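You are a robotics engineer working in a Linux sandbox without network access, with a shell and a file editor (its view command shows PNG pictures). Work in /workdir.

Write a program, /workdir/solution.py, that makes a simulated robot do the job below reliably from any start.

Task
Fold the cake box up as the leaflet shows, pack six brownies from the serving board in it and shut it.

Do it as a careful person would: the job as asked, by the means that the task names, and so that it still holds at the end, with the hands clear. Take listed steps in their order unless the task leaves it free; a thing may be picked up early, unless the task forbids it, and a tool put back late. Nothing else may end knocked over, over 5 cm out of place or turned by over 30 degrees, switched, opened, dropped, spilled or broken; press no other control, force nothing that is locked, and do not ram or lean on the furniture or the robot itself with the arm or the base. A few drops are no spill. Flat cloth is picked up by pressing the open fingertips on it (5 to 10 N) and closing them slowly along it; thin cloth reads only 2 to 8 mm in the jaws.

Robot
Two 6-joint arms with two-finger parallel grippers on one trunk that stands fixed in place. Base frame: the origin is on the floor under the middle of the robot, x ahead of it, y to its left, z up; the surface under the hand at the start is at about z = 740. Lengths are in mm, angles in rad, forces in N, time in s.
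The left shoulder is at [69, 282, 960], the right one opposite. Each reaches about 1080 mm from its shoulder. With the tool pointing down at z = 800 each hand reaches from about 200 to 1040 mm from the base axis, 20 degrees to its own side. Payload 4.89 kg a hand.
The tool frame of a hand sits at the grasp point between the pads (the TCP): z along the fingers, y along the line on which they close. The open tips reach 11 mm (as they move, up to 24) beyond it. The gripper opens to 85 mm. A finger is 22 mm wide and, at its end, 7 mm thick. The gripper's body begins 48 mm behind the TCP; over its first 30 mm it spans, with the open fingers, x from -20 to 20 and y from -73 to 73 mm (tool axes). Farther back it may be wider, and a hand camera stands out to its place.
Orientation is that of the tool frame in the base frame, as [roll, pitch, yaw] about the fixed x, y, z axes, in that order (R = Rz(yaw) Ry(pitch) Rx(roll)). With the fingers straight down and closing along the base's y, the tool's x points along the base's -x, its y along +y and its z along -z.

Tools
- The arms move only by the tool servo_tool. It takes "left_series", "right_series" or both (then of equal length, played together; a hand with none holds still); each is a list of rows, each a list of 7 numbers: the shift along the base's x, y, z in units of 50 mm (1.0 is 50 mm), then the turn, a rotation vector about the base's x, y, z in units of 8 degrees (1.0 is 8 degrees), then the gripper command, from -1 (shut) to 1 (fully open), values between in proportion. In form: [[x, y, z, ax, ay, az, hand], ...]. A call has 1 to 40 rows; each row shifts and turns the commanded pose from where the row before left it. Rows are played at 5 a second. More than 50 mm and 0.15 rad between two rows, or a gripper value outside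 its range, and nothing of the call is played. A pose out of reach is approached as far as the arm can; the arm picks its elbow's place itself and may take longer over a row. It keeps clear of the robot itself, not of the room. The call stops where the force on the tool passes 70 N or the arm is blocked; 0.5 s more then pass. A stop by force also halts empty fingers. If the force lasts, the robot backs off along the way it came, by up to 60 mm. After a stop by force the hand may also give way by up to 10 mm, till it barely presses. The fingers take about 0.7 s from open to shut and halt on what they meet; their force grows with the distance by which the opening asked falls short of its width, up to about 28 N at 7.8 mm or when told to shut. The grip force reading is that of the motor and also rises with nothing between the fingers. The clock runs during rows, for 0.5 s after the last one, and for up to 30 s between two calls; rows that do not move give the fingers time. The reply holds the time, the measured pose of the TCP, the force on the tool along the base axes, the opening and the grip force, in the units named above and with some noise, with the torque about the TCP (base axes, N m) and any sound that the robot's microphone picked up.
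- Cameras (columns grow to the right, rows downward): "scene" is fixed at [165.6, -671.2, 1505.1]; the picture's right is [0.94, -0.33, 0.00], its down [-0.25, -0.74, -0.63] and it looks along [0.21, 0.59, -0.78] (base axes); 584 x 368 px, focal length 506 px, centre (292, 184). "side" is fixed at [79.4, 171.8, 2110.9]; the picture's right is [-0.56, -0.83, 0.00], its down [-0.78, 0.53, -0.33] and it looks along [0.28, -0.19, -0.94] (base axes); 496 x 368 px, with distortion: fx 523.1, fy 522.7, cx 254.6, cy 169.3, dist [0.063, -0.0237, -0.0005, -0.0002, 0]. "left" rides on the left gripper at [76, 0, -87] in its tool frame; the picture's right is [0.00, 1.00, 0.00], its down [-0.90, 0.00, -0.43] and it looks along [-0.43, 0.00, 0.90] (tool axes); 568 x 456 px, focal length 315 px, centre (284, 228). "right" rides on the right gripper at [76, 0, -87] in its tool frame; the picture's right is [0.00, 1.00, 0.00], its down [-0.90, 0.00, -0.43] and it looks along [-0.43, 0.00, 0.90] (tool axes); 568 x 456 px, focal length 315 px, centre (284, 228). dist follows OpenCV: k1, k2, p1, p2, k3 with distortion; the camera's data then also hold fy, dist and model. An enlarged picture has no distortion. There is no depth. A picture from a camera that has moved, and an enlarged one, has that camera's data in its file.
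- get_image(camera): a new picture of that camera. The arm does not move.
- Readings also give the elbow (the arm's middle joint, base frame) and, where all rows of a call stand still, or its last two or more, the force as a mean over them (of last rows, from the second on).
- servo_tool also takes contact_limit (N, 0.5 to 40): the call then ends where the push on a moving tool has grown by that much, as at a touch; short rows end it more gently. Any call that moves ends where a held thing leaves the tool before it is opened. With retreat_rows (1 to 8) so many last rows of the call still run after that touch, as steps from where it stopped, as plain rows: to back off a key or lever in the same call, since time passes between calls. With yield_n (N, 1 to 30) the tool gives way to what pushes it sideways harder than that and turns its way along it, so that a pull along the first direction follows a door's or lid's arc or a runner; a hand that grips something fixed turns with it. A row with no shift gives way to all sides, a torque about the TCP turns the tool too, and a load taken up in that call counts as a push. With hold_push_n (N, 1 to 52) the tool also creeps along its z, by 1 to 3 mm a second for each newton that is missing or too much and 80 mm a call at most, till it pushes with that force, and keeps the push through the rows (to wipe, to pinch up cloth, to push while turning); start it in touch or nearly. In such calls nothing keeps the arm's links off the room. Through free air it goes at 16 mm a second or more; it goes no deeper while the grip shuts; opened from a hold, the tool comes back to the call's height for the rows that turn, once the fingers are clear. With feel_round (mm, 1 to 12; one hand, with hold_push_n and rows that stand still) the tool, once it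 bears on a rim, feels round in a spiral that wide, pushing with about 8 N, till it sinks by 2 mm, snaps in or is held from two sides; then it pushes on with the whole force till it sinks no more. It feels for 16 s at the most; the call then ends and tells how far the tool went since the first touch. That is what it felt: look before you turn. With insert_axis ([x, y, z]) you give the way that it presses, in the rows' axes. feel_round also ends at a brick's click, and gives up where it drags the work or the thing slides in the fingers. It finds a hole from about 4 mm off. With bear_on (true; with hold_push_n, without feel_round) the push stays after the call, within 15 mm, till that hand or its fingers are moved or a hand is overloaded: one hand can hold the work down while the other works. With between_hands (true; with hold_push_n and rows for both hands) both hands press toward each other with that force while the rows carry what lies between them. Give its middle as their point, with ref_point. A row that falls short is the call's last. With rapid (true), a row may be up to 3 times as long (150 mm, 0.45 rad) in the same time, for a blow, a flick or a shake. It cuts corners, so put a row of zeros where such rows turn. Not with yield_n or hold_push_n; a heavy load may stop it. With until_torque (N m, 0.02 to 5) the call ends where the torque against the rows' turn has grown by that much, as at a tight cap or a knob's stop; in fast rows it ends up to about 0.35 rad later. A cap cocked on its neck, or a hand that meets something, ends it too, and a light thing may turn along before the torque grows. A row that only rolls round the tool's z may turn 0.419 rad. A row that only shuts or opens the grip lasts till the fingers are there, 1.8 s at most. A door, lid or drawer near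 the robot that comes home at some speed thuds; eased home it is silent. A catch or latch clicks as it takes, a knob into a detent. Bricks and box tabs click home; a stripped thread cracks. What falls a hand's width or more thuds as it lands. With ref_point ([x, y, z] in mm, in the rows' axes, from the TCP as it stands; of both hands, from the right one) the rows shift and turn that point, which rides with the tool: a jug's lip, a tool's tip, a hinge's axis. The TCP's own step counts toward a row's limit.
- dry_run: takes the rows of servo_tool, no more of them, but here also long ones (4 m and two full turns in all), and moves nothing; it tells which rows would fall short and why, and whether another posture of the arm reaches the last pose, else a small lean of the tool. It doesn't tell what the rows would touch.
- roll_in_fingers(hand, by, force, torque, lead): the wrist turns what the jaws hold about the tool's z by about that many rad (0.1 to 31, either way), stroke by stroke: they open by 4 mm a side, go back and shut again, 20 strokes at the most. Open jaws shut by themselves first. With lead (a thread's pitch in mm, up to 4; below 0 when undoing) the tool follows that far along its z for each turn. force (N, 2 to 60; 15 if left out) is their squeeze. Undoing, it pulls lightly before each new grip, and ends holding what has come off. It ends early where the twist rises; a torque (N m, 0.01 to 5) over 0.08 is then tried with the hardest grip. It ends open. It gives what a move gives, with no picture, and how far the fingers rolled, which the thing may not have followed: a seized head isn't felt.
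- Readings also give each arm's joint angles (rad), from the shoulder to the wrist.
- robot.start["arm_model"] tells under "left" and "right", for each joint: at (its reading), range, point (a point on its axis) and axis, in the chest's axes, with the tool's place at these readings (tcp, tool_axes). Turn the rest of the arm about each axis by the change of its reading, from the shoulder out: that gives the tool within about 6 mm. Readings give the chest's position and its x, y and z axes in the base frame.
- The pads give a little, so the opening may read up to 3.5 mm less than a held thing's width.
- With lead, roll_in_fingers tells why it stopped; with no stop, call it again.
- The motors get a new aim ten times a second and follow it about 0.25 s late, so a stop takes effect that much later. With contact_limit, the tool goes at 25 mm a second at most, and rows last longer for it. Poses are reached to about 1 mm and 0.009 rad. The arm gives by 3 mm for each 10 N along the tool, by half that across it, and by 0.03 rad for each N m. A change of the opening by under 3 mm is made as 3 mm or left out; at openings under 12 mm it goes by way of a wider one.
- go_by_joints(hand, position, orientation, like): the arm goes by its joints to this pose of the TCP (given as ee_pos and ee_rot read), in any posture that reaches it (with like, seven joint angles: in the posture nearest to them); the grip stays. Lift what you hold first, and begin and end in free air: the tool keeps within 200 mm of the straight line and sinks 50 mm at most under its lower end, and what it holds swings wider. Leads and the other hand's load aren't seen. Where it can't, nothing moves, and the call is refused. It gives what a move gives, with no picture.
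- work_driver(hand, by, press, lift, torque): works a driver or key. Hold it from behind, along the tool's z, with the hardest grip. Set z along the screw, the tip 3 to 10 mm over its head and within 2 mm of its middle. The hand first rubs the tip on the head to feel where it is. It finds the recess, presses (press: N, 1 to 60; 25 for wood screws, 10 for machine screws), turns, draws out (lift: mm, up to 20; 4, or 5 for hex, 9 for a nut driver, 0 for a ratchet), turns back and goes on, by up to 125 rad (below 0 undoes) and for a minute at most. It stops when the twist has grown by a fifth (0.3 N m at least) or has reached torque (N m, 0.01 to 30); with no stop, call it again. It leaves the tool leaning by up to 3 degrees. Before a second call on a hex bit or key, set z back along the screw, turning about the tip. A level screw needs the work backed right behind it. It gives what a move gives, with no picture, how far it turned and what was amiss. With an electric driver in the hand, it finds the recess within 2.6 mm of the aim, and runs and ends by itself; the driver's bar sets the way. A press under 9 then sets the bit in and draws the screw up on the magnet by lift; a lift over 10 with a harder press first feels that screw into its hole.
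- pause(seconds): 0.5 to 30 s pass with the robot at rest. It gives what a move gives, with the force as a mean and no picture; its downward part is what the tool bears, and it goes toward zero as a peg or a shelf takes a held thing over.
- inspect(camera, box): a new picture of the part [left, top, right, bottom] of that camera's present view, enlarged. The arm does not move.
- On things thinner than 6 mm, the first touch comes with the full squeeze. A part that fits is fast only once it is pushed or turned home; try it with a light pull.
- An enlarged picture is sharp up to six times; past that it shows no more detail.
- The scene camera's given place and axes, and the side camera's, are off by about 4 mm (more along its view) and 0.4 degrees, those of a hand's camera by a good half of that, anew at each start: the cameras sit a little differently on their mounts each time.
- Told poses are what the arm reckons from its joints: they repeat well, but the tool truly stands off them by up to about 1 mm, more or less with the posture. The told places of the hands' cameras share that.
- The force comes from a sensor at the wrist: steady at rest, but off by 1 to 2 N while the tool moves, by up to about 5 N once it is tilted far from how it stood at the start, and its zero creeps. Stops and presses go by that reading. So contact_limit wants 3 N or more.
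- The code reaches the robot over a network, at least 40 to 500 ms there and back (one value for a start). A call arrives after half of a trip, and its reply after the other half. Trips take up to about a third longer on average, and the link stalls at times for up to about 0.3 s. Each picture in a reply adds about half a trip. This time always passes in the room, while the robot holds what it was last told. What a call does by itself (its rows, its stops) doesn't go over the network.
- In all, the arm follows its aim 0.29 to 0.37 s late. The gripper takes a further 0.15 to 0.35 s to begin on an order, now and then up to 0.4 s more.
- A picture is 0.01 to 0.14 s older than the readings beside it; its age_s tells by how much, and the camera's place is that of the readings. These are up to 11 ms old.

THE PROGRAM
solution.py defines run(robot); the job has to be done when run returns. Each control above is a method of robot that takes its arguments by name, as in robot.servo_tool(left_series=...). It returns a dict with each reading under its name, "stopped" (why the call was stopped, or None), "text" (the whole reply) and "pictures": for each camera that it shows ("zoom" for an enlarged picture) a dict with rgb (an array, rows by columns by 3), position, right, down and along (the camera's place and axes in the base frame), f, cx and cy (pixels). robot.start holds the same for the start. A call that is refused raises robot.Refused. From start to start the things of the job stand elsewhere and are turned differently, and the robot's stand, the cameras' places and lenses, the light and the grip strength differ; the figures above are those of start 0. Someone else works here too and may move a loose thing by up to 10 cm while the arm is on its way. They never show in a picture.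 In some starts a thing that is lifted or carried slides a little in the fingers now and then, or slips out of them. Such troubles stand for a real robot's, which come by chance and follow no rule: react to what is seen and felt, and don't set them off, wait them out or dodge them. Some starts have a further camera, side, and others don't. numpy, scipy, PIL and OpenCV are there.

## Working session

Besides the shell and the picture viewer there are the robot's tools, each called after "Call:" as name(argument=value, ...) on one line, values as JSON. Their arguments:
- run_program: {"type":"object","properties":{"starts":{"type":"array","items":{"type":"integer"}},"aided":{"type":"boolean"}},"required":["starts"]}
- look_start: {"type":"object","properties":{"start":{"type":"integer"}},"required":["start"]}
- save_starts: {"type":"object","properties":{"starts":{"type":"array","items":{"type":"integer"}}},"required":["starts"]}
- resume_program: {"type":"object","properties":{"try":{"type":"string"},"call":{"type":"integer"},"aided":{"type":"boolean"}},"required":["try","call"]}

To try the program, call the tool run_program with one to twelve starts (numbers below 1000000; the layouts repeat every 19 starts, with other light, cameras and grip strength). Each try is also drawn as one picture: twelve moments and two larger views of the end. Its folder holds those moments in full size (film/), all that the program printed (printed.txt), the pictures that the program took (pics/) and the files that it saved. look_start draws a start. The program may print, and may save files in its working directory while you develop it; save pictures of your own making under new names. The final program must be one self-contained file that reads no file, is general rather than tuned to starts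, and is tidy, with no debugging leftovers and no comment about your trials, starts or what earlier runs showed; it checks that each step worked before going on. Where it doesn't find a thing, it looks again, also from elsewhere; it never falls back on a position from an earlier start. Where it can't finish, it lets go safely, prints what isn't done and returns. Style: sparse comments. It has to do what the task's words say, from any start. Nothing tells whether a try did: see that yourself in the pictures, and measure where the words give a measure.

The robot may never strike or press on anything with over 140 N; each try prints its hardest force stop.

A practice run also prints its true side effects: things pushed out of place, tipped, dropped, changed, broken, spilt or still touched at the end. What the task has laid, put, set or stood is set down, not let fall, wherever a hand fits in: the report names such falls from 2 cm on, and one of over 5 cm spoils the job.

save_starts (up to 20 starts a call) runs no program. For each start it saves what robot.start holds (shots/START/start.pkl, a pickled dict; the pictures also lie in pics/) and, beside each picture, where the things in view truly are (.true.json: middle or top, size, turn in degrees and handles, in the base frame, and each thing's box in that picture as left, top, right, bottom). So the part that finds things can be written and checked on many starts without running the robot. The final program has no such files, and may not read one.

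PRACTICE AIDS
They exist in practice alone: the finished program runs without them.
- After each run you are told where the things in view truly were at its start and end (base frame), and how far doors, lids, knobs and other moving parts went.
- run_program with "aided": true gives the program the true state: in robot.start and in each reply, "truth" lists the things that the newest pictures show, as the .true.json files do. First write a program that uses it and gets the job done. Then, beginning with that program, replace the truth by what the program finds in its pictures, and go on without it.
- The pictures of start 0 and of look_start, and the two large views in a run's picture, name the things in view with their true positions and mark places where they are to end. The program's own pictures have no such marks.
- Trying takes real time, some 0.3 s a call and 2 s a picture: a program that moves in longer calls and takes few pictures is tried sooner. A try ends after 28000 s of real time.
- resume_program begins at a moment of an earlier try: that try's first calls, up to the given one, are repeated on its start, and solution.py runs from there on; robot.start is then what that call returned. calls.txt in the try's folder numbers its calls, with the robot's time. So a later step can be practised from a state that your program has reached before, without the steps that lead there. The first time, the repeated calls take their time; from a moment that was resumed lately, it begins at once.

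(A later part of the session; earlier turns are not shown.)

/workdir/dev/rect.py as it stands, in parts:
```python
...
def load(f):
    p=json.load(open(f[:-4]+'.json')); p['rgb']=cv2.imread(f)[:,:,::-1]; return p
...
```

Call:
run_program(starts=[4], aided=true)

```text
start 4: the program ran to its end; ended at 96 s after 81 calls; force stops 0; side effects: brownie box is still touched; picture: runs/016_start4/film.png
truly, at the start (base frame, mm): cake box middle [506.0, -77.0, 741.0], turned 174.0 degrees; brownie middle [724.0, 91.0, 759.0], turned -87.0 degrees; cake box inside top [506.0, -79.0, 743.0], turned 174.0 degrees; brownie middle [760.0, -194.0, 759.0], turned -81.0 degrees; brownie middle [735.0, 20.0, 759.0], turned -82.0 degrees; brownie middle [713.0, 163.0, 759.0], turned -80.0 degrees; brownie middle [738.0, -52.0, 759.0], turned -78.0 degrees; brownie middle [749.0, -123.0, 759.0], turned -85.0 degrees; cake box left lid wing middle [577.0, -295.0, 741.0], turned to 0.0 degrees (shut 90.0, open 0.0); cake box left back ear middle [596.0, -192.0, 741.0], turned to 0.0 degrees (shut 90.0, open 0.0); cake box lid middle [486.0, -284.0, 741.0], turned to 0.0 degrees (shut 90.0, open 0.0); cake box lid flap middle [476.0, -380.0, 741.0], turned to 0.0 degrees (shut 90.0, open 0.0); cake box back wall middle [496.0, -183.0, 741.0], turned to -0.0 degrees (shut 90.0, open 0.0); cake box left side middle [607.0, -87.0, 741.0], turned to 0.0 degrees (shut 90.0, open 0.0); cake box right lid wing middle [394.0, -277.0, 741.0], turned to 0.0 degrees (shut 90.0, open 0.0); snowman head middle [753.0, 413.0, 767.0], turned -90.0 degrees
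truly, at the end (base frame, mm): cake box middle [506.0, -76.0, 741.0], turned 175.0 degrees; brownie middle [724.0, 91.0, 759.0], turned -87.0 degrees; cake box inside top [505.0, -78.0, 743.0], turned 175.0 degrees; brownie middle [760.0, -194.0, 759.0], turned -81.0 degrees; brownie middle [735.0, 20.0, 759.0], turned -82.0 degrees; brownie middle [713.0, 163.0, 759.0], turned -80.0 degrees; brownie middle [738.0, -52.0, 759.0], turned -78.0 degrees; brownie middle [749.0, -123.0, 759.0], turned -85.0 degrees; cake box left side middle [606.0, -85.0, 741.0], turned to 0.1 degrees (shut 90.0, open 0.0); cake box right side middle [405.0, -67.0, 742.0], turned to 0.2 degrees (shut 90.0, open 0.0); cake box back wall middle [496.0, -182.0, 741.0], turned to 0.3 degrees (shut 90.0, open 0.0); cake box left back ear middle [597.0, -190.0, 742.0], turned to 0.2 degrees (shut 90.0, open 0.0); cake box right back ear middle [396.0, -172.0, 742.0], turned to 0.4 degrees (shut 90.0, open 0.0); cake box left front ear middle [616.0, 22.0, 742.0], turned to -0.0 degrees (shut 90.0, open 0.0); serving board middle [739.0, -16.0, 744.0], turned -83.0 degrees; cake box front wall middle [515.0, 30.0, 742.0], turned to 0.0 degrees (shut 90.0, open 0.0)
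truly, parts that move: cake box left lid wing turns from 90 (shut) to 0 (open) degrees: 0 at the start, 0 to 0 on the way, 0 at the end; cake box left back ear turns from 90 (shut) to 0 (open) degrees: 0 at the start, 0 to 0.2 on the way, 0.2 at the end; cake box lid turns from 90 (shut) to 0 (open) degrees: 0 at the start, 0 to 0 on the way, 0 at the end; cake box lid flap turns from 90 (shut) to 0 (open) degrees: 0 at the start, 0 to 0 on the way, 0 at the end; cake box back wall turns from 90 (shut) to 0 (open) degrees: -0 at the start, -0 to 0.3 on the way, 0.3 at the end; cake box left side turns from 90 (shut) to 0 (open) degrees: 0 at the start, 0 to 15 on the way, 0.1 at the end; cake box right lid wing turns from 90 (shut) to 0 (open) degrees: 0 at the start, 0 to 0 on the way, 0 at the end; cake box right side turns from 90 (shut) to 0 (open) degrees: 0 at the start, 0 to 0.2 on the way, 0.2 at the end
bear [20.6 10.6  5.3] [20.5 10.7  3.5] [-5.4 -3.9 48.1]
11 6 0 3 | r39.0 z1.2 tilt-0.80 f[-13.5   1.6  -0.2] a1.7| r38.3 z8.2 tilt-0.92 f[-15.   -0.1  -3.1] a12.0 [506.0, -77.0] 174.0
11 6 0 1 | r39.0 z1.6 tilt-0.92 f[-13.6   1.7  -0.5] a2.1| r38.2 z8.3 tilt-0.92 f[-14.6   2.2  -3.1] a12.2 [506.0, -77.0] 174.0
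11 6 -1.5 3 | r38.9 z0.1 tilt-0.80 f[-13.2   1.2   0. ] a0.2| r38.2 z7.9 tilt-0.80 f[-13.4   1.9  -3.2] a11.5 [506.0, -77.0] 174.0
11 10 -1.5 3 | r38.9 z1.4 tilt-1.38 f[-22.8   1.8  -0.2] a1.8| r37.3 z9.4 tilt-1.38 f[-22.    2.   -1.7] a14.0 [506.0, -77.0] 175.0
11 10 0 3 | r38.5 z2.7 tilt-1.38 f[-21.5   3.3  -0.4] a3.8| r37.0 z10.1 tilt-1.38 f[-21.7   1.7  -1.9] a15.0 [506.0, -76.0] 175.0
6.5 6 0 3 | r37.2 z0.7 tilt-0.61 f[-9.   0.2 -0.3] a0.5| r36.4 z7.4 tilt-0.61 f[-9.8  1.9 -3. ] a10.9 [506.0, -76.0] 175.0
6.5 6 0 1 | r37.3 z0.5 tilt-0.61 f[-8.7  2.5 -0.4] a0.8| r36.6 z7.5 tilt-0.61 f[-9.2  2.  -3.1] a11.0 [506.0, -76.0] 175.0
6.5 6 -1.5 3 | r37.3 z0.2 tilt-0.61 f[-9.   0.1  1.8] a0.2| r36.3 z7.2 tilt-0.49 f[-9.4  2.6 -2.5] a10.7 [506.0, -76.0] 175.0
6.5 10 -1.5 3 | r36.1 z0.4 tilt-1.07 f[-17.    1.3  -0.2] a0.6| r35.2 z8.7 tilt-1.07 f[-16.2   1.1  -1.9] a13.5 [506.0, -76.0] 175.0
6.5 10 0 3 | r36.2 z1.6 tilt-1.12 f[-17.3   2.4  -0.1] a2.4| r35.3 z9.3 tilt-1.12 f[-16.2   1.3  -2.1] a13.6 [506.0, -76.0] 175.0
```

```bash
cd /workdir; ls dev runs; wc -l dev/*.py; cat dev/lib0.py
```

```text
dev:
e1.py
e2.py
e3.py
e4.py
e5.py
e6.py
e7.py
e8.py
kin.py
lib0.py
mk.sh
mock.py
mont.py
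rect.py

runs:
002_start1
003_start13
004_start4
005_start4
006_start4
007_start4
008_start4
009_start4
010_start4
011_start4
012_start4
013_start4
014_start4
015_start4
016_start4
   24 dev/e1.py
   20 dev/e2.py
   21 dev/e3.py
   23 dev/e4.py
   28 dev/e5.py
   15 dev/e6.py
   20 dev/e7.py
   18 dev/e8.py
   50 dev/kin.py
  188 dev/lib0.py
   38 dev/mock.py
   11 dev/mont.py
   21 dev/rect.py
  477 total
import numpy as np, pickle, cv2
from scipy.spatial.transform import Rotation as Rot
np.set_printoptions(precision=1, suppress=True, linewidth=200)
A=np.array
def unit(v): v=A(v,float); return v/np.linalg.norm(v)
def rot(axis,deg): return Rot.from_rotvec(unit(axis)*np.radians(deg)).as_matrix()
def tool(z,x):
    z=unit(z); x=A(x,float); x=unit(x-z*(x@z)); return np.c_[x,np.cross(z,x),z]
def cmd_of(w): return float(np.clip(w/42.5-1,-1,1))
class Bot:
    def __init__(s,robot):
        s.r=robot; s.last=dict(robot.start); s.grip={}; s.cmd={}; s.parts={}; s.n=0
        if 'left_ee_pos' not in s.last: s.last.update(robot.pause(seconds=0.5))
        for h in ('left','right'):
            s.grip[h]=s.last[h+'_gripper_width']; s.cmd[h]=s.pose(h)
            if s.grip[h]<3: s.grip[h]=0
            if s.grip[h]>84: s.grip[h]=85
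        s.note(robot.start)
        s.arm={h:Arm(ARM[h],A([0,0,960.])) for h in ('left','right')}
    def check(s,ser):
        q={h:A(s.last[h+'_joint angles'])[Arm.J] for h in s.arm}; P=dict(s.cmd); g=dict(s.grip); worst=(1e9,0); lim=9; err=0
        for i in range(len(next(iter(ser.values())))):
            for h in ser:
                r=ser[h][i]; P[h]=(P[h][0]+A(r[:3])*50,Rot.from_rotvec(np.radians(8)*A(r[3:6])).as_matrix()@P[h][1]); g[h]=(r[6]+1)*42.5
                q[h],e=s.arm[h].ik(q[h],*P[h]); err=max(err,e); lim=min(lim,s.arm[h].margin(q[h]))
            worst=min(worst,(clearance(*[s.arm[h].caps(q[h],g[h]) for h in q]),i))
        if worst[0]<12 or lim<0.05 or err>1: print('CHECK call',s.n,'clear %.0f row %d'%worst,'lim %.2f err %.1f'%(lim,err))
        if worst[0]<0 or lim<0 or err>5: raise RuntimeError('unsafe')
    def note(s,r):
        s.last.update(r)
        t=r.get('truth')
        if t:
            for o in t: s.parts[o['name']]=dict(o,n=s.n)
            s.brown=[o for o in t if o['name']=='brownie']
    def pose(s,h): return A(s.last[h+'_ee_pos'],float), Rot.from_euler('xyz',s.last[h+'_ee_rot']).as_matrix()
    def force(s,h): return A(s.last[h+'_contact_force'],float)
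    def rows(s,h,way,step,turn):
        p,R=s.cmd[h]; g=s.grip[h]; out=[]
        for w in way:
            q,Q=A(w[0],float),w[1]; g2=w[2] if len(w)>2 else g
            rv=Rot.from_matrix(Q@R.T).as_rotvec()
            n=max(1,int(np.ceil(max(np.linalg.norm(q-p)/step,np.linalg.norm(rv)/turn)-1e-6)))
            for i in range(n): out.append([*((q-p)/n/50),*(np.degrees(rv)/n/8),cmd_of(g+(g2-g)*(i+1)/n)])
            p,R,g=q,Q,g2
        return out,(p,R),g
    def go(s,step=45,turn=0.14,hold=0,**kw):
        ser={}; end={}
        for h in ('left','right'):
            if h in kw:
                w=kw.pop(h)
                if isinstance(w,tuple): w=[w]
                ser[h],e,g=s.rows(h,w,step,turn); end[h]=(e,g)
        n=max(len(v) for v in ser.values())+hold
        for h in ser: ser[h]+= [[0]*6+[ser[h][-1][6]]]*(n-len(ser[h]))
        s.check(ser)
        for i in range(0,n,40):
            r=s.r.servo_tool(**{h+'_series':[[float(x) for x in row] for row in v[i:i+40]] for h,v in ser.items()},**kw)
            s.n+=1; s.note(r)
            if r['stopped']: break
        for h,(e,g) in end.items():
            s.grip[h]=g
            s.cmd[h]=s.pose(h) if (r['stopped'] or 'hold_push_n' in kw or 'yield_n' in kw) else e
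        if r['stopped'] and 'as much as was asked' not in r['stopped']: print('STOP',r['stopped'])
        s.reply=r
        return r
    def pic(s,cam,box=None):
        r=s.r.get_image(camera=cam) if box is None else s.r.inspect(camera=cam,box=box)
        s.n+=1; s.note(r); return list(r['pictures'].values())[0]
    def box(s):
        b=s.parts['cake box']; return A([*b['centre'][:2],740.]),rot([0,0,1],b['yaw'])
    def angles(s): return {k[9:]:v['now'] for k,v in s.parts.items() if 'now' in v and v['n']==s.n and 'cake' in k}
TIP=23.7
class Fr:
    def __init__(s,c,B): s.c,s.B=c,B
    def tip(s,p,z,x,g=None,tip=TIP):
        R=s.B@tool(z,x); q=s.c+s.B@A(p,float)-R[:,2]*tip
        return (q,R) if g is None else (q,R,g)
    def loc(s,b,h,tip=TIP):
        p,R=b.pose(h); return s.B.T@(p+R[:,2]*tip-s.c)
def meanf(b,h):
    r=b.r.pause(seconds=0.6); b.note(r); return A(r[h+'_mean force'])
def press(b,F,h,p,z,x,depth=5,g=0):
    b.go(**{h:[F.tip([p[0],p[1],40],z,x,g),F.tip([p[0],p[1],14],z,x,g)]})
    b.go(**{h:F.tip([p[0],p[1],-2],z,x,g)},contact_limit=3,step=1.5)
    q=F.loc(b,h)
    b.go(**{h:F.tip([p[0],p[1],q[2]-depth],z,x,g)},step=2)
    print('press',q,meanf(b,h))
    return q
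def bear(b,F,h,p,z,x,n=25,g=0):
    b.go(**{h:[F.tip([p[0],p[1],40],z,x,g),F.tip([p[0],p[1],14],z,x,g)]})
    b.go(**{h:F.tip([p[0],p[1],-2],z,x,g)},contact_limit=3,step=1.5)
    q=F.loc(b,h)
    b.go(**{h:b.cmd[h]},hold=5,hold_push_n=n,bear_on=True,insert_axis=[0,0,-1])
    print('bear',q,F.loc(b,h),meanf(b,h))
    return q
class W(Fr):
    """work frame: x near, y lid"""
    def __init__(s,b):
        c,B=b.box(); s.c=c; s.B=B.copy(); s.sx=1
        if B[:,0]@c*1>0 and (B[:2,0]@c[:2])>0: s.B[:,0]*=-1; s.sx=-1
        s.A,s.Bh=('left','right') if s.sx>0 else ('right','left')
    def tip(s,p,z,x,g=None,tip=TIP):
        R=tool(s.B@A(z,float),s.B@A(x,float)); q=s.c+s.B@A(p,float)-R[:,2]*tip
        return (q,R) if g is None else (q,R,g)
def lean(deg,d):
    d=unit([d[0],d[1],0]); t=np.radians(deg); return -d*np.sin(t)+A([0,0,-np.cos(t)])
SH={'left':'L','right':'R','side':'side','front':'f','back':'b','ear':'e','wall':'w','top':'top','inner':'in','lid':'lid','wing':'wing','flap':'flap'}
def show(b,tag,cams=('side',)):
    d={}
    for c in cams:
        b.pic(c); d.update(b.angles())
    bx=b.parts['cake box']
    print(tag,' '.join(''.join(SH[w] for w in k.split())+'=%.1f'%v for k,v in sorted(d.items()) if abs(v)>0.5),bx['centre'],bx['yaw'],bx['tilt'])
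    return d
def sd(a): return np.sin(np.radians(a))
def cd(a): return np.cos(np.radians(a))
def flift(b,F,h,hinge,out,L,z,x,off=6.5,N=15,T=6,top=48):
    hinge=A(hinge,float); out=A(out,float); up=A([0,0,1.])
    at=lambda r,zz: F.tip(hinge+out*(r+off)+up*zz,z,x,0)
    b.go(**{h:[at(L+6,50),at(L+6,5)]})
    f0=meanf(b,h)
    b.go(**{h:at(L+6,-3)},contact_limit=3,step=1.5); z0=F.loc(b,h)[2]
    b.go(**{h:at(L+6,z0)})
    b.go(**{h:at(L-5,z0)},step=1.5,hold=3)
    for i in range(3):
        f=(meanf(b,h)-f0)@(F.B@out); r=(F.loc(b,h)-hinge)@out-off; rc=(F.B.T@(b.cmd[h][0]+b.cmd[h][1][:,2]*TIP-F.c)-hinge)@out-off
        print(' pre',round(z0,1),round(f,1),round(r,1),round(rc,1))
        if abs(f-N)<2: break
        b.go(**{h:at(rc-(N-f)*0.5,z0)},step=1.5)
    way=[]
    for a in range(4,top+1,4):
        t=T*min(a/16,1); fx=N*cd(a)+t*sd(a); fz=t*cd(a)-N*sd(a)
        way.append(at(rc-L*(1-cd(a))-0.5*(fx-f),z0+L*sd(a)+1.5*(1-cd(a))+0.3*fz))
    b.go(**{h:way},step=3)
    print(' top',F.loc(b,h),F.B.T@(meanf(b,h)-f0))
    return r-L,z0,f0

ARM={'left': {'at': [-0.06213, 0.26354, 0.0, 1.61809, 1.88199, 1.56957, -0.06266], 'range': [[-2.96706, 2.96706], [-1.65806, 1.95477], [0.0, 0.0], [0.03491, 2.86234], [-1.15192, 4.76475], [-2.96706, 2.96706], [-3.05433, 3.05433]], 'point': [[60.0, 420.0, 0.0], [68.6, 282.3, 0.0], [68.6, 282.3, 0.0], [170.9, 419.9, 410.3], [543.4, 443.0, 290.4], [551.3, 316.3, 290.4], [651.1, 322.4, 190.5]], 'axis': [[0.0, 0.0, -1.0], [-0.0621, 0.9981, 0.0], [0.0, 0.0, 0.0], [-0.0621, 0.9981, 0.0], [0.0621, -0.9981, 0.0], [0.9981, 0.0621, 0.0003], [-0.0004, 0.0012, 1.0]], 'slides': [False, False, False, False, False, False, False], 'tcp': [651.2, 322.2, 48.4], 'tool_axes': [[-1.0, 0.0005, -0.0004], [0.0005, 1.0, -0.0012], [0.0004, -0.0012, -1.0]]}, 'right':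 {'at': [0.16057, 0.19478, 0.0, 1.63502, 1.83137, 1.57132, 0.16144], 'range': [[-2.96706, 2.96706], [-1.65806, 1.95477], [0.0, 0.0], [0.03491, 2.86234], [-1.15192, 4.76475], [-2.96706, 2.96706], [-3.05433, 3.05433]], 'point': [[60.0, -420.0, 0.0], [37.9, -283.8, 0.0], [37.9, -283.8, 0.0], [140.1, -399.9, 417.0], [514.2, -339.3, 316.6], [493.9, -214.0, 316.6], [592.7, -198.0, 216.7]], 'axis': [[0.0, 0.0, 1.0], [-0.1599, 0.9871, 0.0], [0.0, 0.0, 0.0], [-0.1599, 0.9871, 0.0], [0.1599, -0.9871, 0.0], [-0.9871, -0.1599, -0.0017], [0.0017, -0.0002, -1.0]], 'slides': [False, False, False, False, False, False, False], 'tcp': [593.0, -198.0, 74.7], 'tool_axes': [[-1.0, 0.0008, -0.0017], [0.0008, 1.0, -0.0002], [0.0017, -0.0002, -1.0]]}}
def turn(axis, rad):
    x, y, z = axis
    K = np.array([[0, -z, y], [z, 0, -x], [-y, x, 0]])
    return np.eye(3) + np.sin(rad) * K + (1 - np.cos(rad)) * K @ K
def seg_dist(P, Q):
    p, d1 = P[:, None, 0], (P[:, 1] - P[:, 0])[:, None]
    q, d2 = Q[None, :, 0], (Q[:, 1] - Q[:, 0])[None]
    r = p - q
    a, e = (d1 * d1).sum(-1) + 1e-9, (d2 * d2).sum(-1) + 1e-9
    b, c, f = (d1 * d2).sum(-1), (d1 * r).sum(-1), (d2 * r).sum(-1)
    s = np.clip((b * f - c * e) / np.maximum(a * e - b * b, 1e-6), 0, 1)
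    t = np.clip((b * s + f) / e, 0, 1)
    s = np.clip((b * t - c) / a, 0, 1)
    return np.linalg.norm(r + d1 * s[..., None] - d2 * t[..., None], axis=-1)
def tip_reach(w): return float(np.interp(w,[0,20,45,65,85],[23.7,23.5,21.5,17.5,11]))
def hand_caps(w):
    t=tip_reach(w); y=w/2; k=np.interp(w,[0,45,85],[0,.5,1])
    caps=[((0,0,-80),(0,0,-270),42),((40,0,-120),(80,0,-100),25),((-43,0,-92),(-43,0,-110),22)]
    for s in (-1,1):
        caps+=[((0,s*(y+3),t-8),(0,s*(y+5),t-42),12),((0,s*(y+18),t-52),(0,s*(53+12*k),-62-22*k),17),((0,s*(y+5),t-45),(0,s*20,-70),19)]
    return A([c[:2] for c in caps],float),A([c[2] for c in caps],float)
class Arm:
    J=[0,1,3,4,5,6]
    def __init__(s,m,chest):
        s.q0=A(m['at'])[s.J]; s.lim=A(m['range'])[s.J]; s.pt=A(m['point'])[s.J]+chest
        s.ax=A([unit(v) for v in A(m['axis'])[s.J]]); s.tcp=A(m['tcp'])+chest
        u,_,v=np.linalg.svd(A(m['tool_axes']).T); s.R0=u@v
    def fk(s,q):
        R=np.eye(3); t=np.zeros(3); pts=[]; axs=[]
        for i in range(6):
            pts.append(R@s.pt[i]+t); axs.append(R@s.ax[i])
            Q=turn(s.ax[i],q[i]-s.q0[i]); t=t+R@(s.pt[i]-Q@s.pt[i]); R=R@Q
        return R@s.tcp+t,R@s.R0,A(pts),A(axs)
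    def ik(s,q,p,R):
        q=A(q,float)
        for _ in range(30):
            p1,R1,pts,axs=s.fk(q)
            e=np.r_[p-p1,300*Rot.from_matrix(R@R1.T).as_rotvec()]
            if np.linalg.norm(e)<0.3: break
            Jm=np.r_[np.cross(axs,p1-pts).T,300*axs.T]
            dq=Jm.T@np.linalg.solve(Jm@Jm.T+25*np.eye(6),e)
            q=q+dq*min(1,0.3/np.abs(dq).max())
        return q,np.linalg.norm(e)
    def caps(s,q,w):
        p,R,pt,ax=s.fk(q); H,r=hand_caps(w)
        n=ax[1]*np.sign(ax[1]@(pt[1]-pt[0])); el=pt[2]+n*((pt[1]-pt[2])@n)
        arm=[(pt[4]-ax[4]*15*np.sign(ax[4]@(p-pt[4])),pt[4]+ax[4]*100*np.sign(ax[4]@(p-pt[4]))),(pt[4],pt[3]-n*15),(pt[3],pt[2]),(pt[2],el+n*15),(el,pt[1])]
        return np.r_[H@R.T+p,A(arm)],np.r_[r,45,45,45,62,60]
    def margin(s,q): return np.minimum(q-s.lim[:,0],s.lim[:,1]-q).min()
def clearance(c1,c2): return (seg_dist(c1[0],c2[0])-c1[1][:,None]-c2[1][None]).min()
```

```bash
cd /workdir; cat dev/e7.py; echo ------; cat dev/e8.py; echo -----; cat dev/mock.py; echo ----; cat dev/mk.sh; cat dev/mont.py; cat dev/rect.py
```

```text
def run(robot):
    b=Bot(robot); F=W(b); a,h=F.A,F.Bh
    for s in (-1,):
        zh=lean(33,[-0.3*s,0.9]); xh=[0.9,0.3*s,0]
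        z,x=[0,0,-1],[1,0,0]
        b.go(**{h:F.tip([-40*s,25,120],zh,xh,0),a:F.tip([140*s,-20,120],z,x,0)})
        bear(b,F,h,[-40*s,25],zh,xh,40)
        e,z0,f0=flift(b,F,a,[81.3*s,0,0],[s,0,0],39.7,z,x,off=11,top=32)
        show(b,'lifted',[a])
        at=lambda r,zz: F.tip([s*(81.3+r+11),-10,z0+zz],z,x,0)
        b.go(**{a:[at(38,12),at(46,12),at(46,0.5)]},step=5); show(b,'rel',[a])
        L=39.7
        b.go(**{a:[at(L*cd(t)-7*min(1,(90-t)/50),0.5+L*(sd(t)-sd(12))) for t in range(12,61,6)]},step=3); show(b,'60',[a])
        for r,zz in ((0,27),(-10,27),(-21,26),(-27,19),(-30,13)):
            b.go(**{a:at(r,zz)},step=3); f=F.B.T@(meanf(b,a)-f0); print(r,F.loc(b,a),f); show(b,'over',[a])
            b.go(**{a:[at(r+8,26),at(32,26)]},step=5); show(b,'rest',[a])
            b.go(**{a:at(r+8,26)},step=5)
        b.go(**{a:at(20,27)});b.go(**{a:at(20,120)})
        b.note(robot.pause(seconds=20))
    show(b,'end',['side','scene'])
------
def run(robot):
    b=Bot(robot); F=W(b); a,h=F.A,F.Bh; s=-1
    zh=lean(33,[-0.3*s,0.9]); xh=[0.9,0.3*s,0]; z=[0,0,-1]
    b.go(**{h:F.tip([-40*s,25,120],zh,xh,0),a:F.tip([140*s,-20,120],z,[1,0,0],0)})
    bear(b,F,h,[-20*s,10],zh,xh,48)
    L=39.7
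    for x,off in (([1,0,0],11),([0,-1,0],6.5)):
        at=lambda r,zz: F.tip([s*(81.3+r+off),5,zz],z,x,0)
        b.go(**{a:[at(48,30),at(48,4)]}); f0=meanf(b,a)
        b.go(**{a:at(48,-3)},contact_limit=3,step=1.5); z0=F.loc(b,a)[2]
        for pre,dz,step in ((6,0,3),(6,0,1),(6,-1.5,3),(10,-1.5,3),(10,0,3)):
            def rep():
                f=F.B.T@(meanf(b,a)-f0); R=b.pose(a)[1]; q=F.loc(b,a); b.pic(a)
                return '| r%.1f z%.1f tilt%.2f f%s a%s'%(abs(q[0])-81.3-off,q[2]-z0,np.degrees((F.B.T@R[:,2])[0]),f,b.angles().get('left side'))
            b.go(**{a:[at(46,z0+dz),at(L-pre,z0+dz)]},step=3); t=rep()
            b.go(**{a:at(L-pre-0.8,z0+8)},step=step); t+=rep()
            print(off,pre,dz,step,t,b.parts['cake box']['centre'][:2],b.parts['cake box']['yaw'])
            b.go(**{a:at(46,z0+8)})
-----
import sys,pickle,json,numpy as np,importlib.util,traceback
from scipy.spatial.transform import Rotation as Rot
A=np.array
def truth(s):
    t={}
    for cam in ['scene','side','left','right']:
        for o in json.load(open(f'/workdir/shots/{s}/pics/000_{cam}.true.json'))['things']: t[o['name']+(str(o['centre']) if o['name']=='brownie' else '')]=o
    return list(t.values())
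class Mock:
    class Refused(Exception): pass
    def __init__(s,n,S):
        s.start=pickle.load(open(f'/workdir/shots/{n}/start.pkl','rb')); s.start['truth']=truth(n); s.S=S
        s.arm={h:S.Arm(s.start['arm_model'][h],A([0,0,960.])) for h in ('left','right')}
        s.q={h:A(s.start[h+'_joint angles'])[S.Arm.J] for h in s.arm}; s.g={h:85 for h in s.arm}
        s.P={h:(A(s.start[h+'_ee_pos']),Rot.from_euler('xyz',s.start[h+'_ee_rot']).as_matrix()) for h in s.arm}
    def rep(s):
        r={'stopped':None,'text':'','time':0,'truth':s.start['truth'],'pictures':{'x':None}}
        for h in s.arm:
            r[h+'_ee_pos']=s.P[h][0]; r[h+'_ee_rot']=Rot.from_matrix(s.P[h][1]).as_euler('xyz'); r[h+'_gripper_width']=s.g[h]; r[h+'_grasp_force']=0
            r[h+'_joint angles']=np.insert(s.q[h],2,0); r[h+'_contact_force']=r[h+'_mean force']=r[h+'_moment']=[0,0,0]
        return r
    def servo_tool(s,**k):
        for h in s.arm:
            for r in k.get(h+'_series',[]):
                s.P[h]=(s.P[h][0]+A(r[:3])*50,Rot.from_rotvec(np.radians(8)*A(r[3:6])).as_matrix()@s.P[h][1]); s.g[h]=(r[6]+1)*42.5
                s.q[h],e=s.arm[h].ik(s.q[h],*s.P[h])
        return s.rep()
    def pause(s,**k): return s.rep()
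    get_image=inspect=pause
if __name__=='__main__':
    import io,contextlib
    sp=importlib.util.spec_from_file_location('S','/workdir/solution.py'); S=importlib.util.module_from_spec(sp); sp.loader.exec_module(S)
    for n in sys.argv[1:]:
        o=io.StringIO()
        with contextlib.redirect_stdout(o):
            try: S.run(Mock(int(n),S))
            except Exception as e: print('CHECK EXC',[(f.name,f.lineno,f.line[:70]) for f in traceback.extract_tb(e.__traceback__) if f.name not in('go','check','<module>')],repr(e))
        print(n,'\n'.join(l for l in o.getvalue().split('\n') if l.startswith('CHECK')))
----
#!/bin/bash
cd /workdir/dev; cat "$@" > ../solution.py
import sys,cv2,numpy as np,glob,os
# usage: mont.py out cols width files...
out=sys.argv[1]; cols=int(sys.argv[2]); W=int(sys.argv[3]); fs=sys.argv[4:]
ims=[]
for f in fs:
    im=cv2.imread(f); h=int(W*0.75); s=min(W/im.shape[1],h/im.shape[0])
    im=cv2.resize(im,None,fx=s,fy=s,interpolation=cv2.INTER_AREA if s<1 else cv2.INTER_CUBIC)
    c=np.zeros((h,W,3),np.uint8); c[:im.shape[0],:im.shape[1]]=im[:h,:W]
    cv2.putText(c,os.path.basename(f)[:-4],(3,14),0,0.5,(0,255,255),1); ims.append(c)
while len(ims)%cols: ims.append(ims[0]*0)
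cv2.imwrite(out,np.vstack([np.hstack(ims[i:i+cols]) for i in range(0,len(ims),cols)]))
import cv2,numpy as np,json
A=np.array
def load(f):
    p=json.load(open(f[:-4]+'.json')); p['rgb']=cv2.imread(f)[:,:,::-1]; return p
def proj(p,X):
    d=X-A(p['position']); z=d@A(p['along'])
    return p['cx']+p['f']*(d@A(p['right']))/z, p['cy']+p['f']*(d@A(p['down']))/z
if __name__=='__main__':
    a=np.radians(174.2); c=A([506,-77.3,743]); B=A([[np.cos(a),-np.sin(a),0],[np.sin(a),np.cos(a),0],[0,0,1]])
    S=3.5
    ys=np.arange(-190,330,1/S); xs=np.arange(-130,130,1/S)
    Y,X=np.meshgrid(ys,xs); P=c+np.stack([X,Y,0*X],-1)@B.T
    out=np.zeros(X.shape+(3,),np.uint8)
    for f,m in (('006',Y>=40),('008',Y<40)):
        p=load(f'../runs/004_start4/pics/{f}_right.png'); u,v=proj(p,P)
        im=cv2.remap(np.ascontiguousarray(p['rgb']),(u-.5).astype('f'),(v-.5).astype('f'),cv2.INTER_CUBIC); out[m]=im[m]
    for y in range(-180,330,20):
        k=int((y+190)*S); cv2.line(out,(k,0),(k,8),(255,0,0)); cv2.putText(out,str(y),(k-12,22),0,0.4,(255,0,0))
        for x in range(-120,130,20): cv2.circle(out,(k,int((x+130)*S)),1,(255,0,0),-1)
    for x in range(-120,130,20): cv2.putText(out,str(x),(0,int((x+130)*S)+4),0,0.4,(255,0,0))
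    cv2.imwrite('/tmp/m.png',out[:,:,::-1])
```

```bash
cd /workdir; ls shots/4/pics runs/016_start4 runs/002_start1 runs/002_start1/pics runs/004_start4/pics; python3 - <<'E'
import json
d=json.load(open('shots/4/pics/000_scene.true.json'))
for o in d['things']: print(o)
E
```

```text
runs/002_start1:
pics

runs/002_start1/pics:
000_left.json
000_left.png
000_right.json
000_right.png
000_scene.json
000_scene.png
000_side.json
000_side.png

runs/004_start4/pics:
000_left.json
000_left.png
000_right.json
000_right.png
000_scene.json
000_scene.png
000_side.json
000_side.png
003_right.json
003_right.png
006_right.json
006_right.png
008_right.json
008_right.png
009_zoom.json
009_zoom.png
010_zoom.json
010_zoom.png
015_right.json
015_right.png
016_scene.json
016_scene.png
022_right.json
022_right.png

runs/016_start4:
calls.txt
film
film.png
pics
printed.txt
solution.py

shots/4/pics:
000_left.json
000_left.png
000_left.true.json
000_right.json
000_right.png
000_right.true.json
000_scene.json
000_scene.png
000_scene.true.json
000_side.json
000_side.png
000_side.true.json
{'name': 'cake box', 'centre': [506.0, -77.0, 741.0], 'size': [163.0, 173.0, 3.0], 'yaw': 174.0, 'tilt': 0, 'foot_top_z': [740.0, 743.0], 'box': [221, 186, 313, 247]}
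{'name': 'brownie', 'centre': [724.0, 91.0, 759.0], 'size': [38.0, 38.0, 22.0], 'yaw': -87.0, 'tilt': 0, 'foot_top_z': [748.0, 770.0], 'box': [292, 146, 310, 160]}
{'name': 'cake box inside', 'top': [506.0, -79.0, 743.0], 'size': [136.0, 136.0], 'yaw': 174.0}
{'name': 'brownie', 'centre': [760.0, -194.0, 759.0], 'size': [38.0, 38.0, 22.0], 'yaw': -81.0, 'tilt': 0, 'foot_top_z': [748.0, 770.0], 'box': [367, 189, 389, 207]}
{'name': 'brownie', 'centre': [735.0, 20.0, 759.0], 'size': [38.0, 38.0, 22.0], 'yaw': -82.0, 'tilt': 0, 'foot_top_z': [748.0, 770.0], 'box': [309, 155, 328, 170]}
{'name': 'brownie', 'centre': [713.0, 163.0, 759.0], 'size': [38.0, 38.0, 22.0], 'yaw': -80.0, 'tilt': 0, 'foot_top_z': [748.0, 770.0], 'box': [276, 137, 293, 151]}
{'name': 'brownie', 'centre': [738.0, -52.0, 759.0], 'size': [38.0, 38.0, 22.0], 'yaw': -78.0, 'tilt': 0, 'foot_top_z': [748.0, 770.0], 'box': [325, 166, 345, 182]}
{'name': 'brownie', 'centre': [749.0, -123.0, 759.0], 'size': [38.0, 38.0, 22.0], 'yaw': -85.0, 'tilt': 0, 'foot_top_z': [748.0, 770.0], 'box': [345, 177, 366, 194]}
{'name': 'cake box left lid wing', 'centre': [577.0, -295.0, 741.0], 'handles': [[584.0, -304.0, 741.0]], 'moves': 'turns', 'axis': [-0.1, -1.0, 0.0], 'pivot': [563.0, -291.0, 741.0], 'now': 0.0, 'shut_open': [90.0, 0.0], 'box': [321, 236, 370, 283]}
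{'name': 'cake box left back ear', 'centre': [596.0, -192.0, 741.0], 'handles': [[587.0, -208.0, 741.0]], 'moves': 'turns', 'axis': [-1.0, 0.1, 0.0], 'pivot': [599.0, -170.0, 741.0], 'now': 0.0, 'shut_open': [90.0, 0.0], 'box': [313, 218, 333, 235]}
{'name': 'cake box lid', 'centre': [486.0, -284.0, 741.0], 'moves': 'turns', 'axis': [-1.0, 0.1, 0.0], 'pivot': [494.0, -202.0, 741.0], 'now': 0.0, 'shut_open': [90.0, 0.0], 'box': [257, 235, 364, 317]}
{'name': 'cake box lid flap', 'centre': [476.0, -380.0, 741.0], 'handles': [[476.0, -387.0, 741.0]], 'moves': 'turns', 'axis': [-1.0, 0.1, 0.0], 'pivot': [478.0, -365.0, 741.0], 'now': 0.0, 'shut_open': [90.0, 0.0], 'box': [296, 287, 366, 327]}
{'name': 'cake box back wall', 'centre': [496.0, -183.0, 741.0], 'moves': 'turns', 'axis': [-1.0, 0.1, 0.0], 'pivot': [498.0, -164.0, 741.0], 'now': -0.0, 'shut_open': [90.0, 0.0], 'box': [248, 224, 322, 259]}
{'name': 'cake box left side', 'centre': [607.0, -87.0, 741.0], 'moves': 'turns', 'axis': [-0.1, -1.0, 0.0], 'pivot': [587.0, -85.0, 741.0], 'now': 0.0, 'shut_open': [90.0, 0.0], 'box': [281, 183, 326, 223]}
{'name': 'cake box right lid wing', 'centre': [394.0, -277.0, 741.0], 'handles': [[385.0, -285.0, 741.0]], 'moves': 'turns', 'axis': [0.1, 1.0, 0.0], 'pivot': [409.0, -276.0, 741.0], 'now': 0.0, 'shut_open': [90.0, 0.0], 'box': [251, 260, 291, 316]}
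{'name': 'snowman head', 'centre': [753.0, 413.0, 767.0], 'size': [25.0, 25.0, 41.0], 'yaw': -90.0, 'tilt': 0, 'foot_top_z': [747.0, 788.0], 'box': [252, 104, 260, 114]}
```

Call:
look_start(start=4)

```text
time: 0.0
left_ee_pos: [652.9, 217.1, 1064.2]
left_ee_rot: [3.141, 0.0, -3.141]
left_contact_force: [0.0, 0.0, 0.0]
left_moment: [0.0, 0.0, 0.0]
left_gripper_width: 85.2
left_grasp_force: 0.1
left_joint angles: [0.115, 0.298, 0.0, 1.426, 1.724, 1.571, 0.115]
left_elbow: [182.9, 398.9, 1366.0]
right_ee_pos: [654.9, -343.8, 985.9]
right_ee_rot: [-3.142, 0.0, -3.14]
right_contact_force: [0.0, 0.0, 0.0]
right_moment: [0.0, 0.0, 0.0]
right_gripper_width: 85.2
right_grasp_force: 0.1
right_joint angles: [-0.098, 0.283, 0.0, 1.655, 1.937, 1.571, -0.099]
right_elbow: [178.9, -424.9, 1368.1]
chest position: [-0.0, 0.1, 959.9]
chest axes: [[1.0, 0.0004, 0.0], [-0.0004, 1.0, 0.0], [0.0, 0.0, 1.0]]
pictures: runs/017_start4/pics/000_scene.png, runs/017_start4/pics/000_right.png, runs/017_start4/pics/000_left.png, runs/017_start4/pics/000_side.png
```

View /workdir/runs/017_start4/pics/000_scene.png

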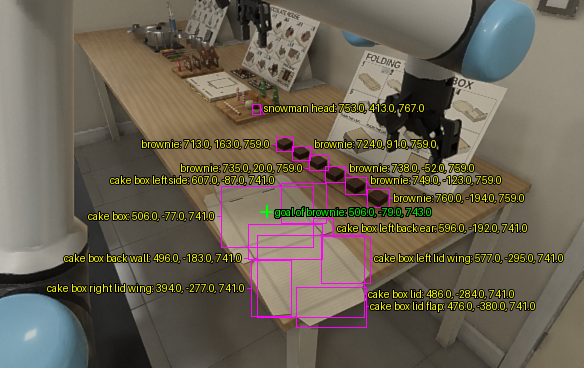

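```bash
cd /workdir; python3 dev/mont.py /tmp/m.png 2 700 runs/004_start4/pics/006_right.png runs/004_start4/pics/008_right.png runs/004_start4/pics/009_zoom.png runs/004_start4/pics/010_zoom.png; ls /tmp/*.png
```

```text
/tmp/m.png
/tmp/scene.png
/tmp/side.png
```

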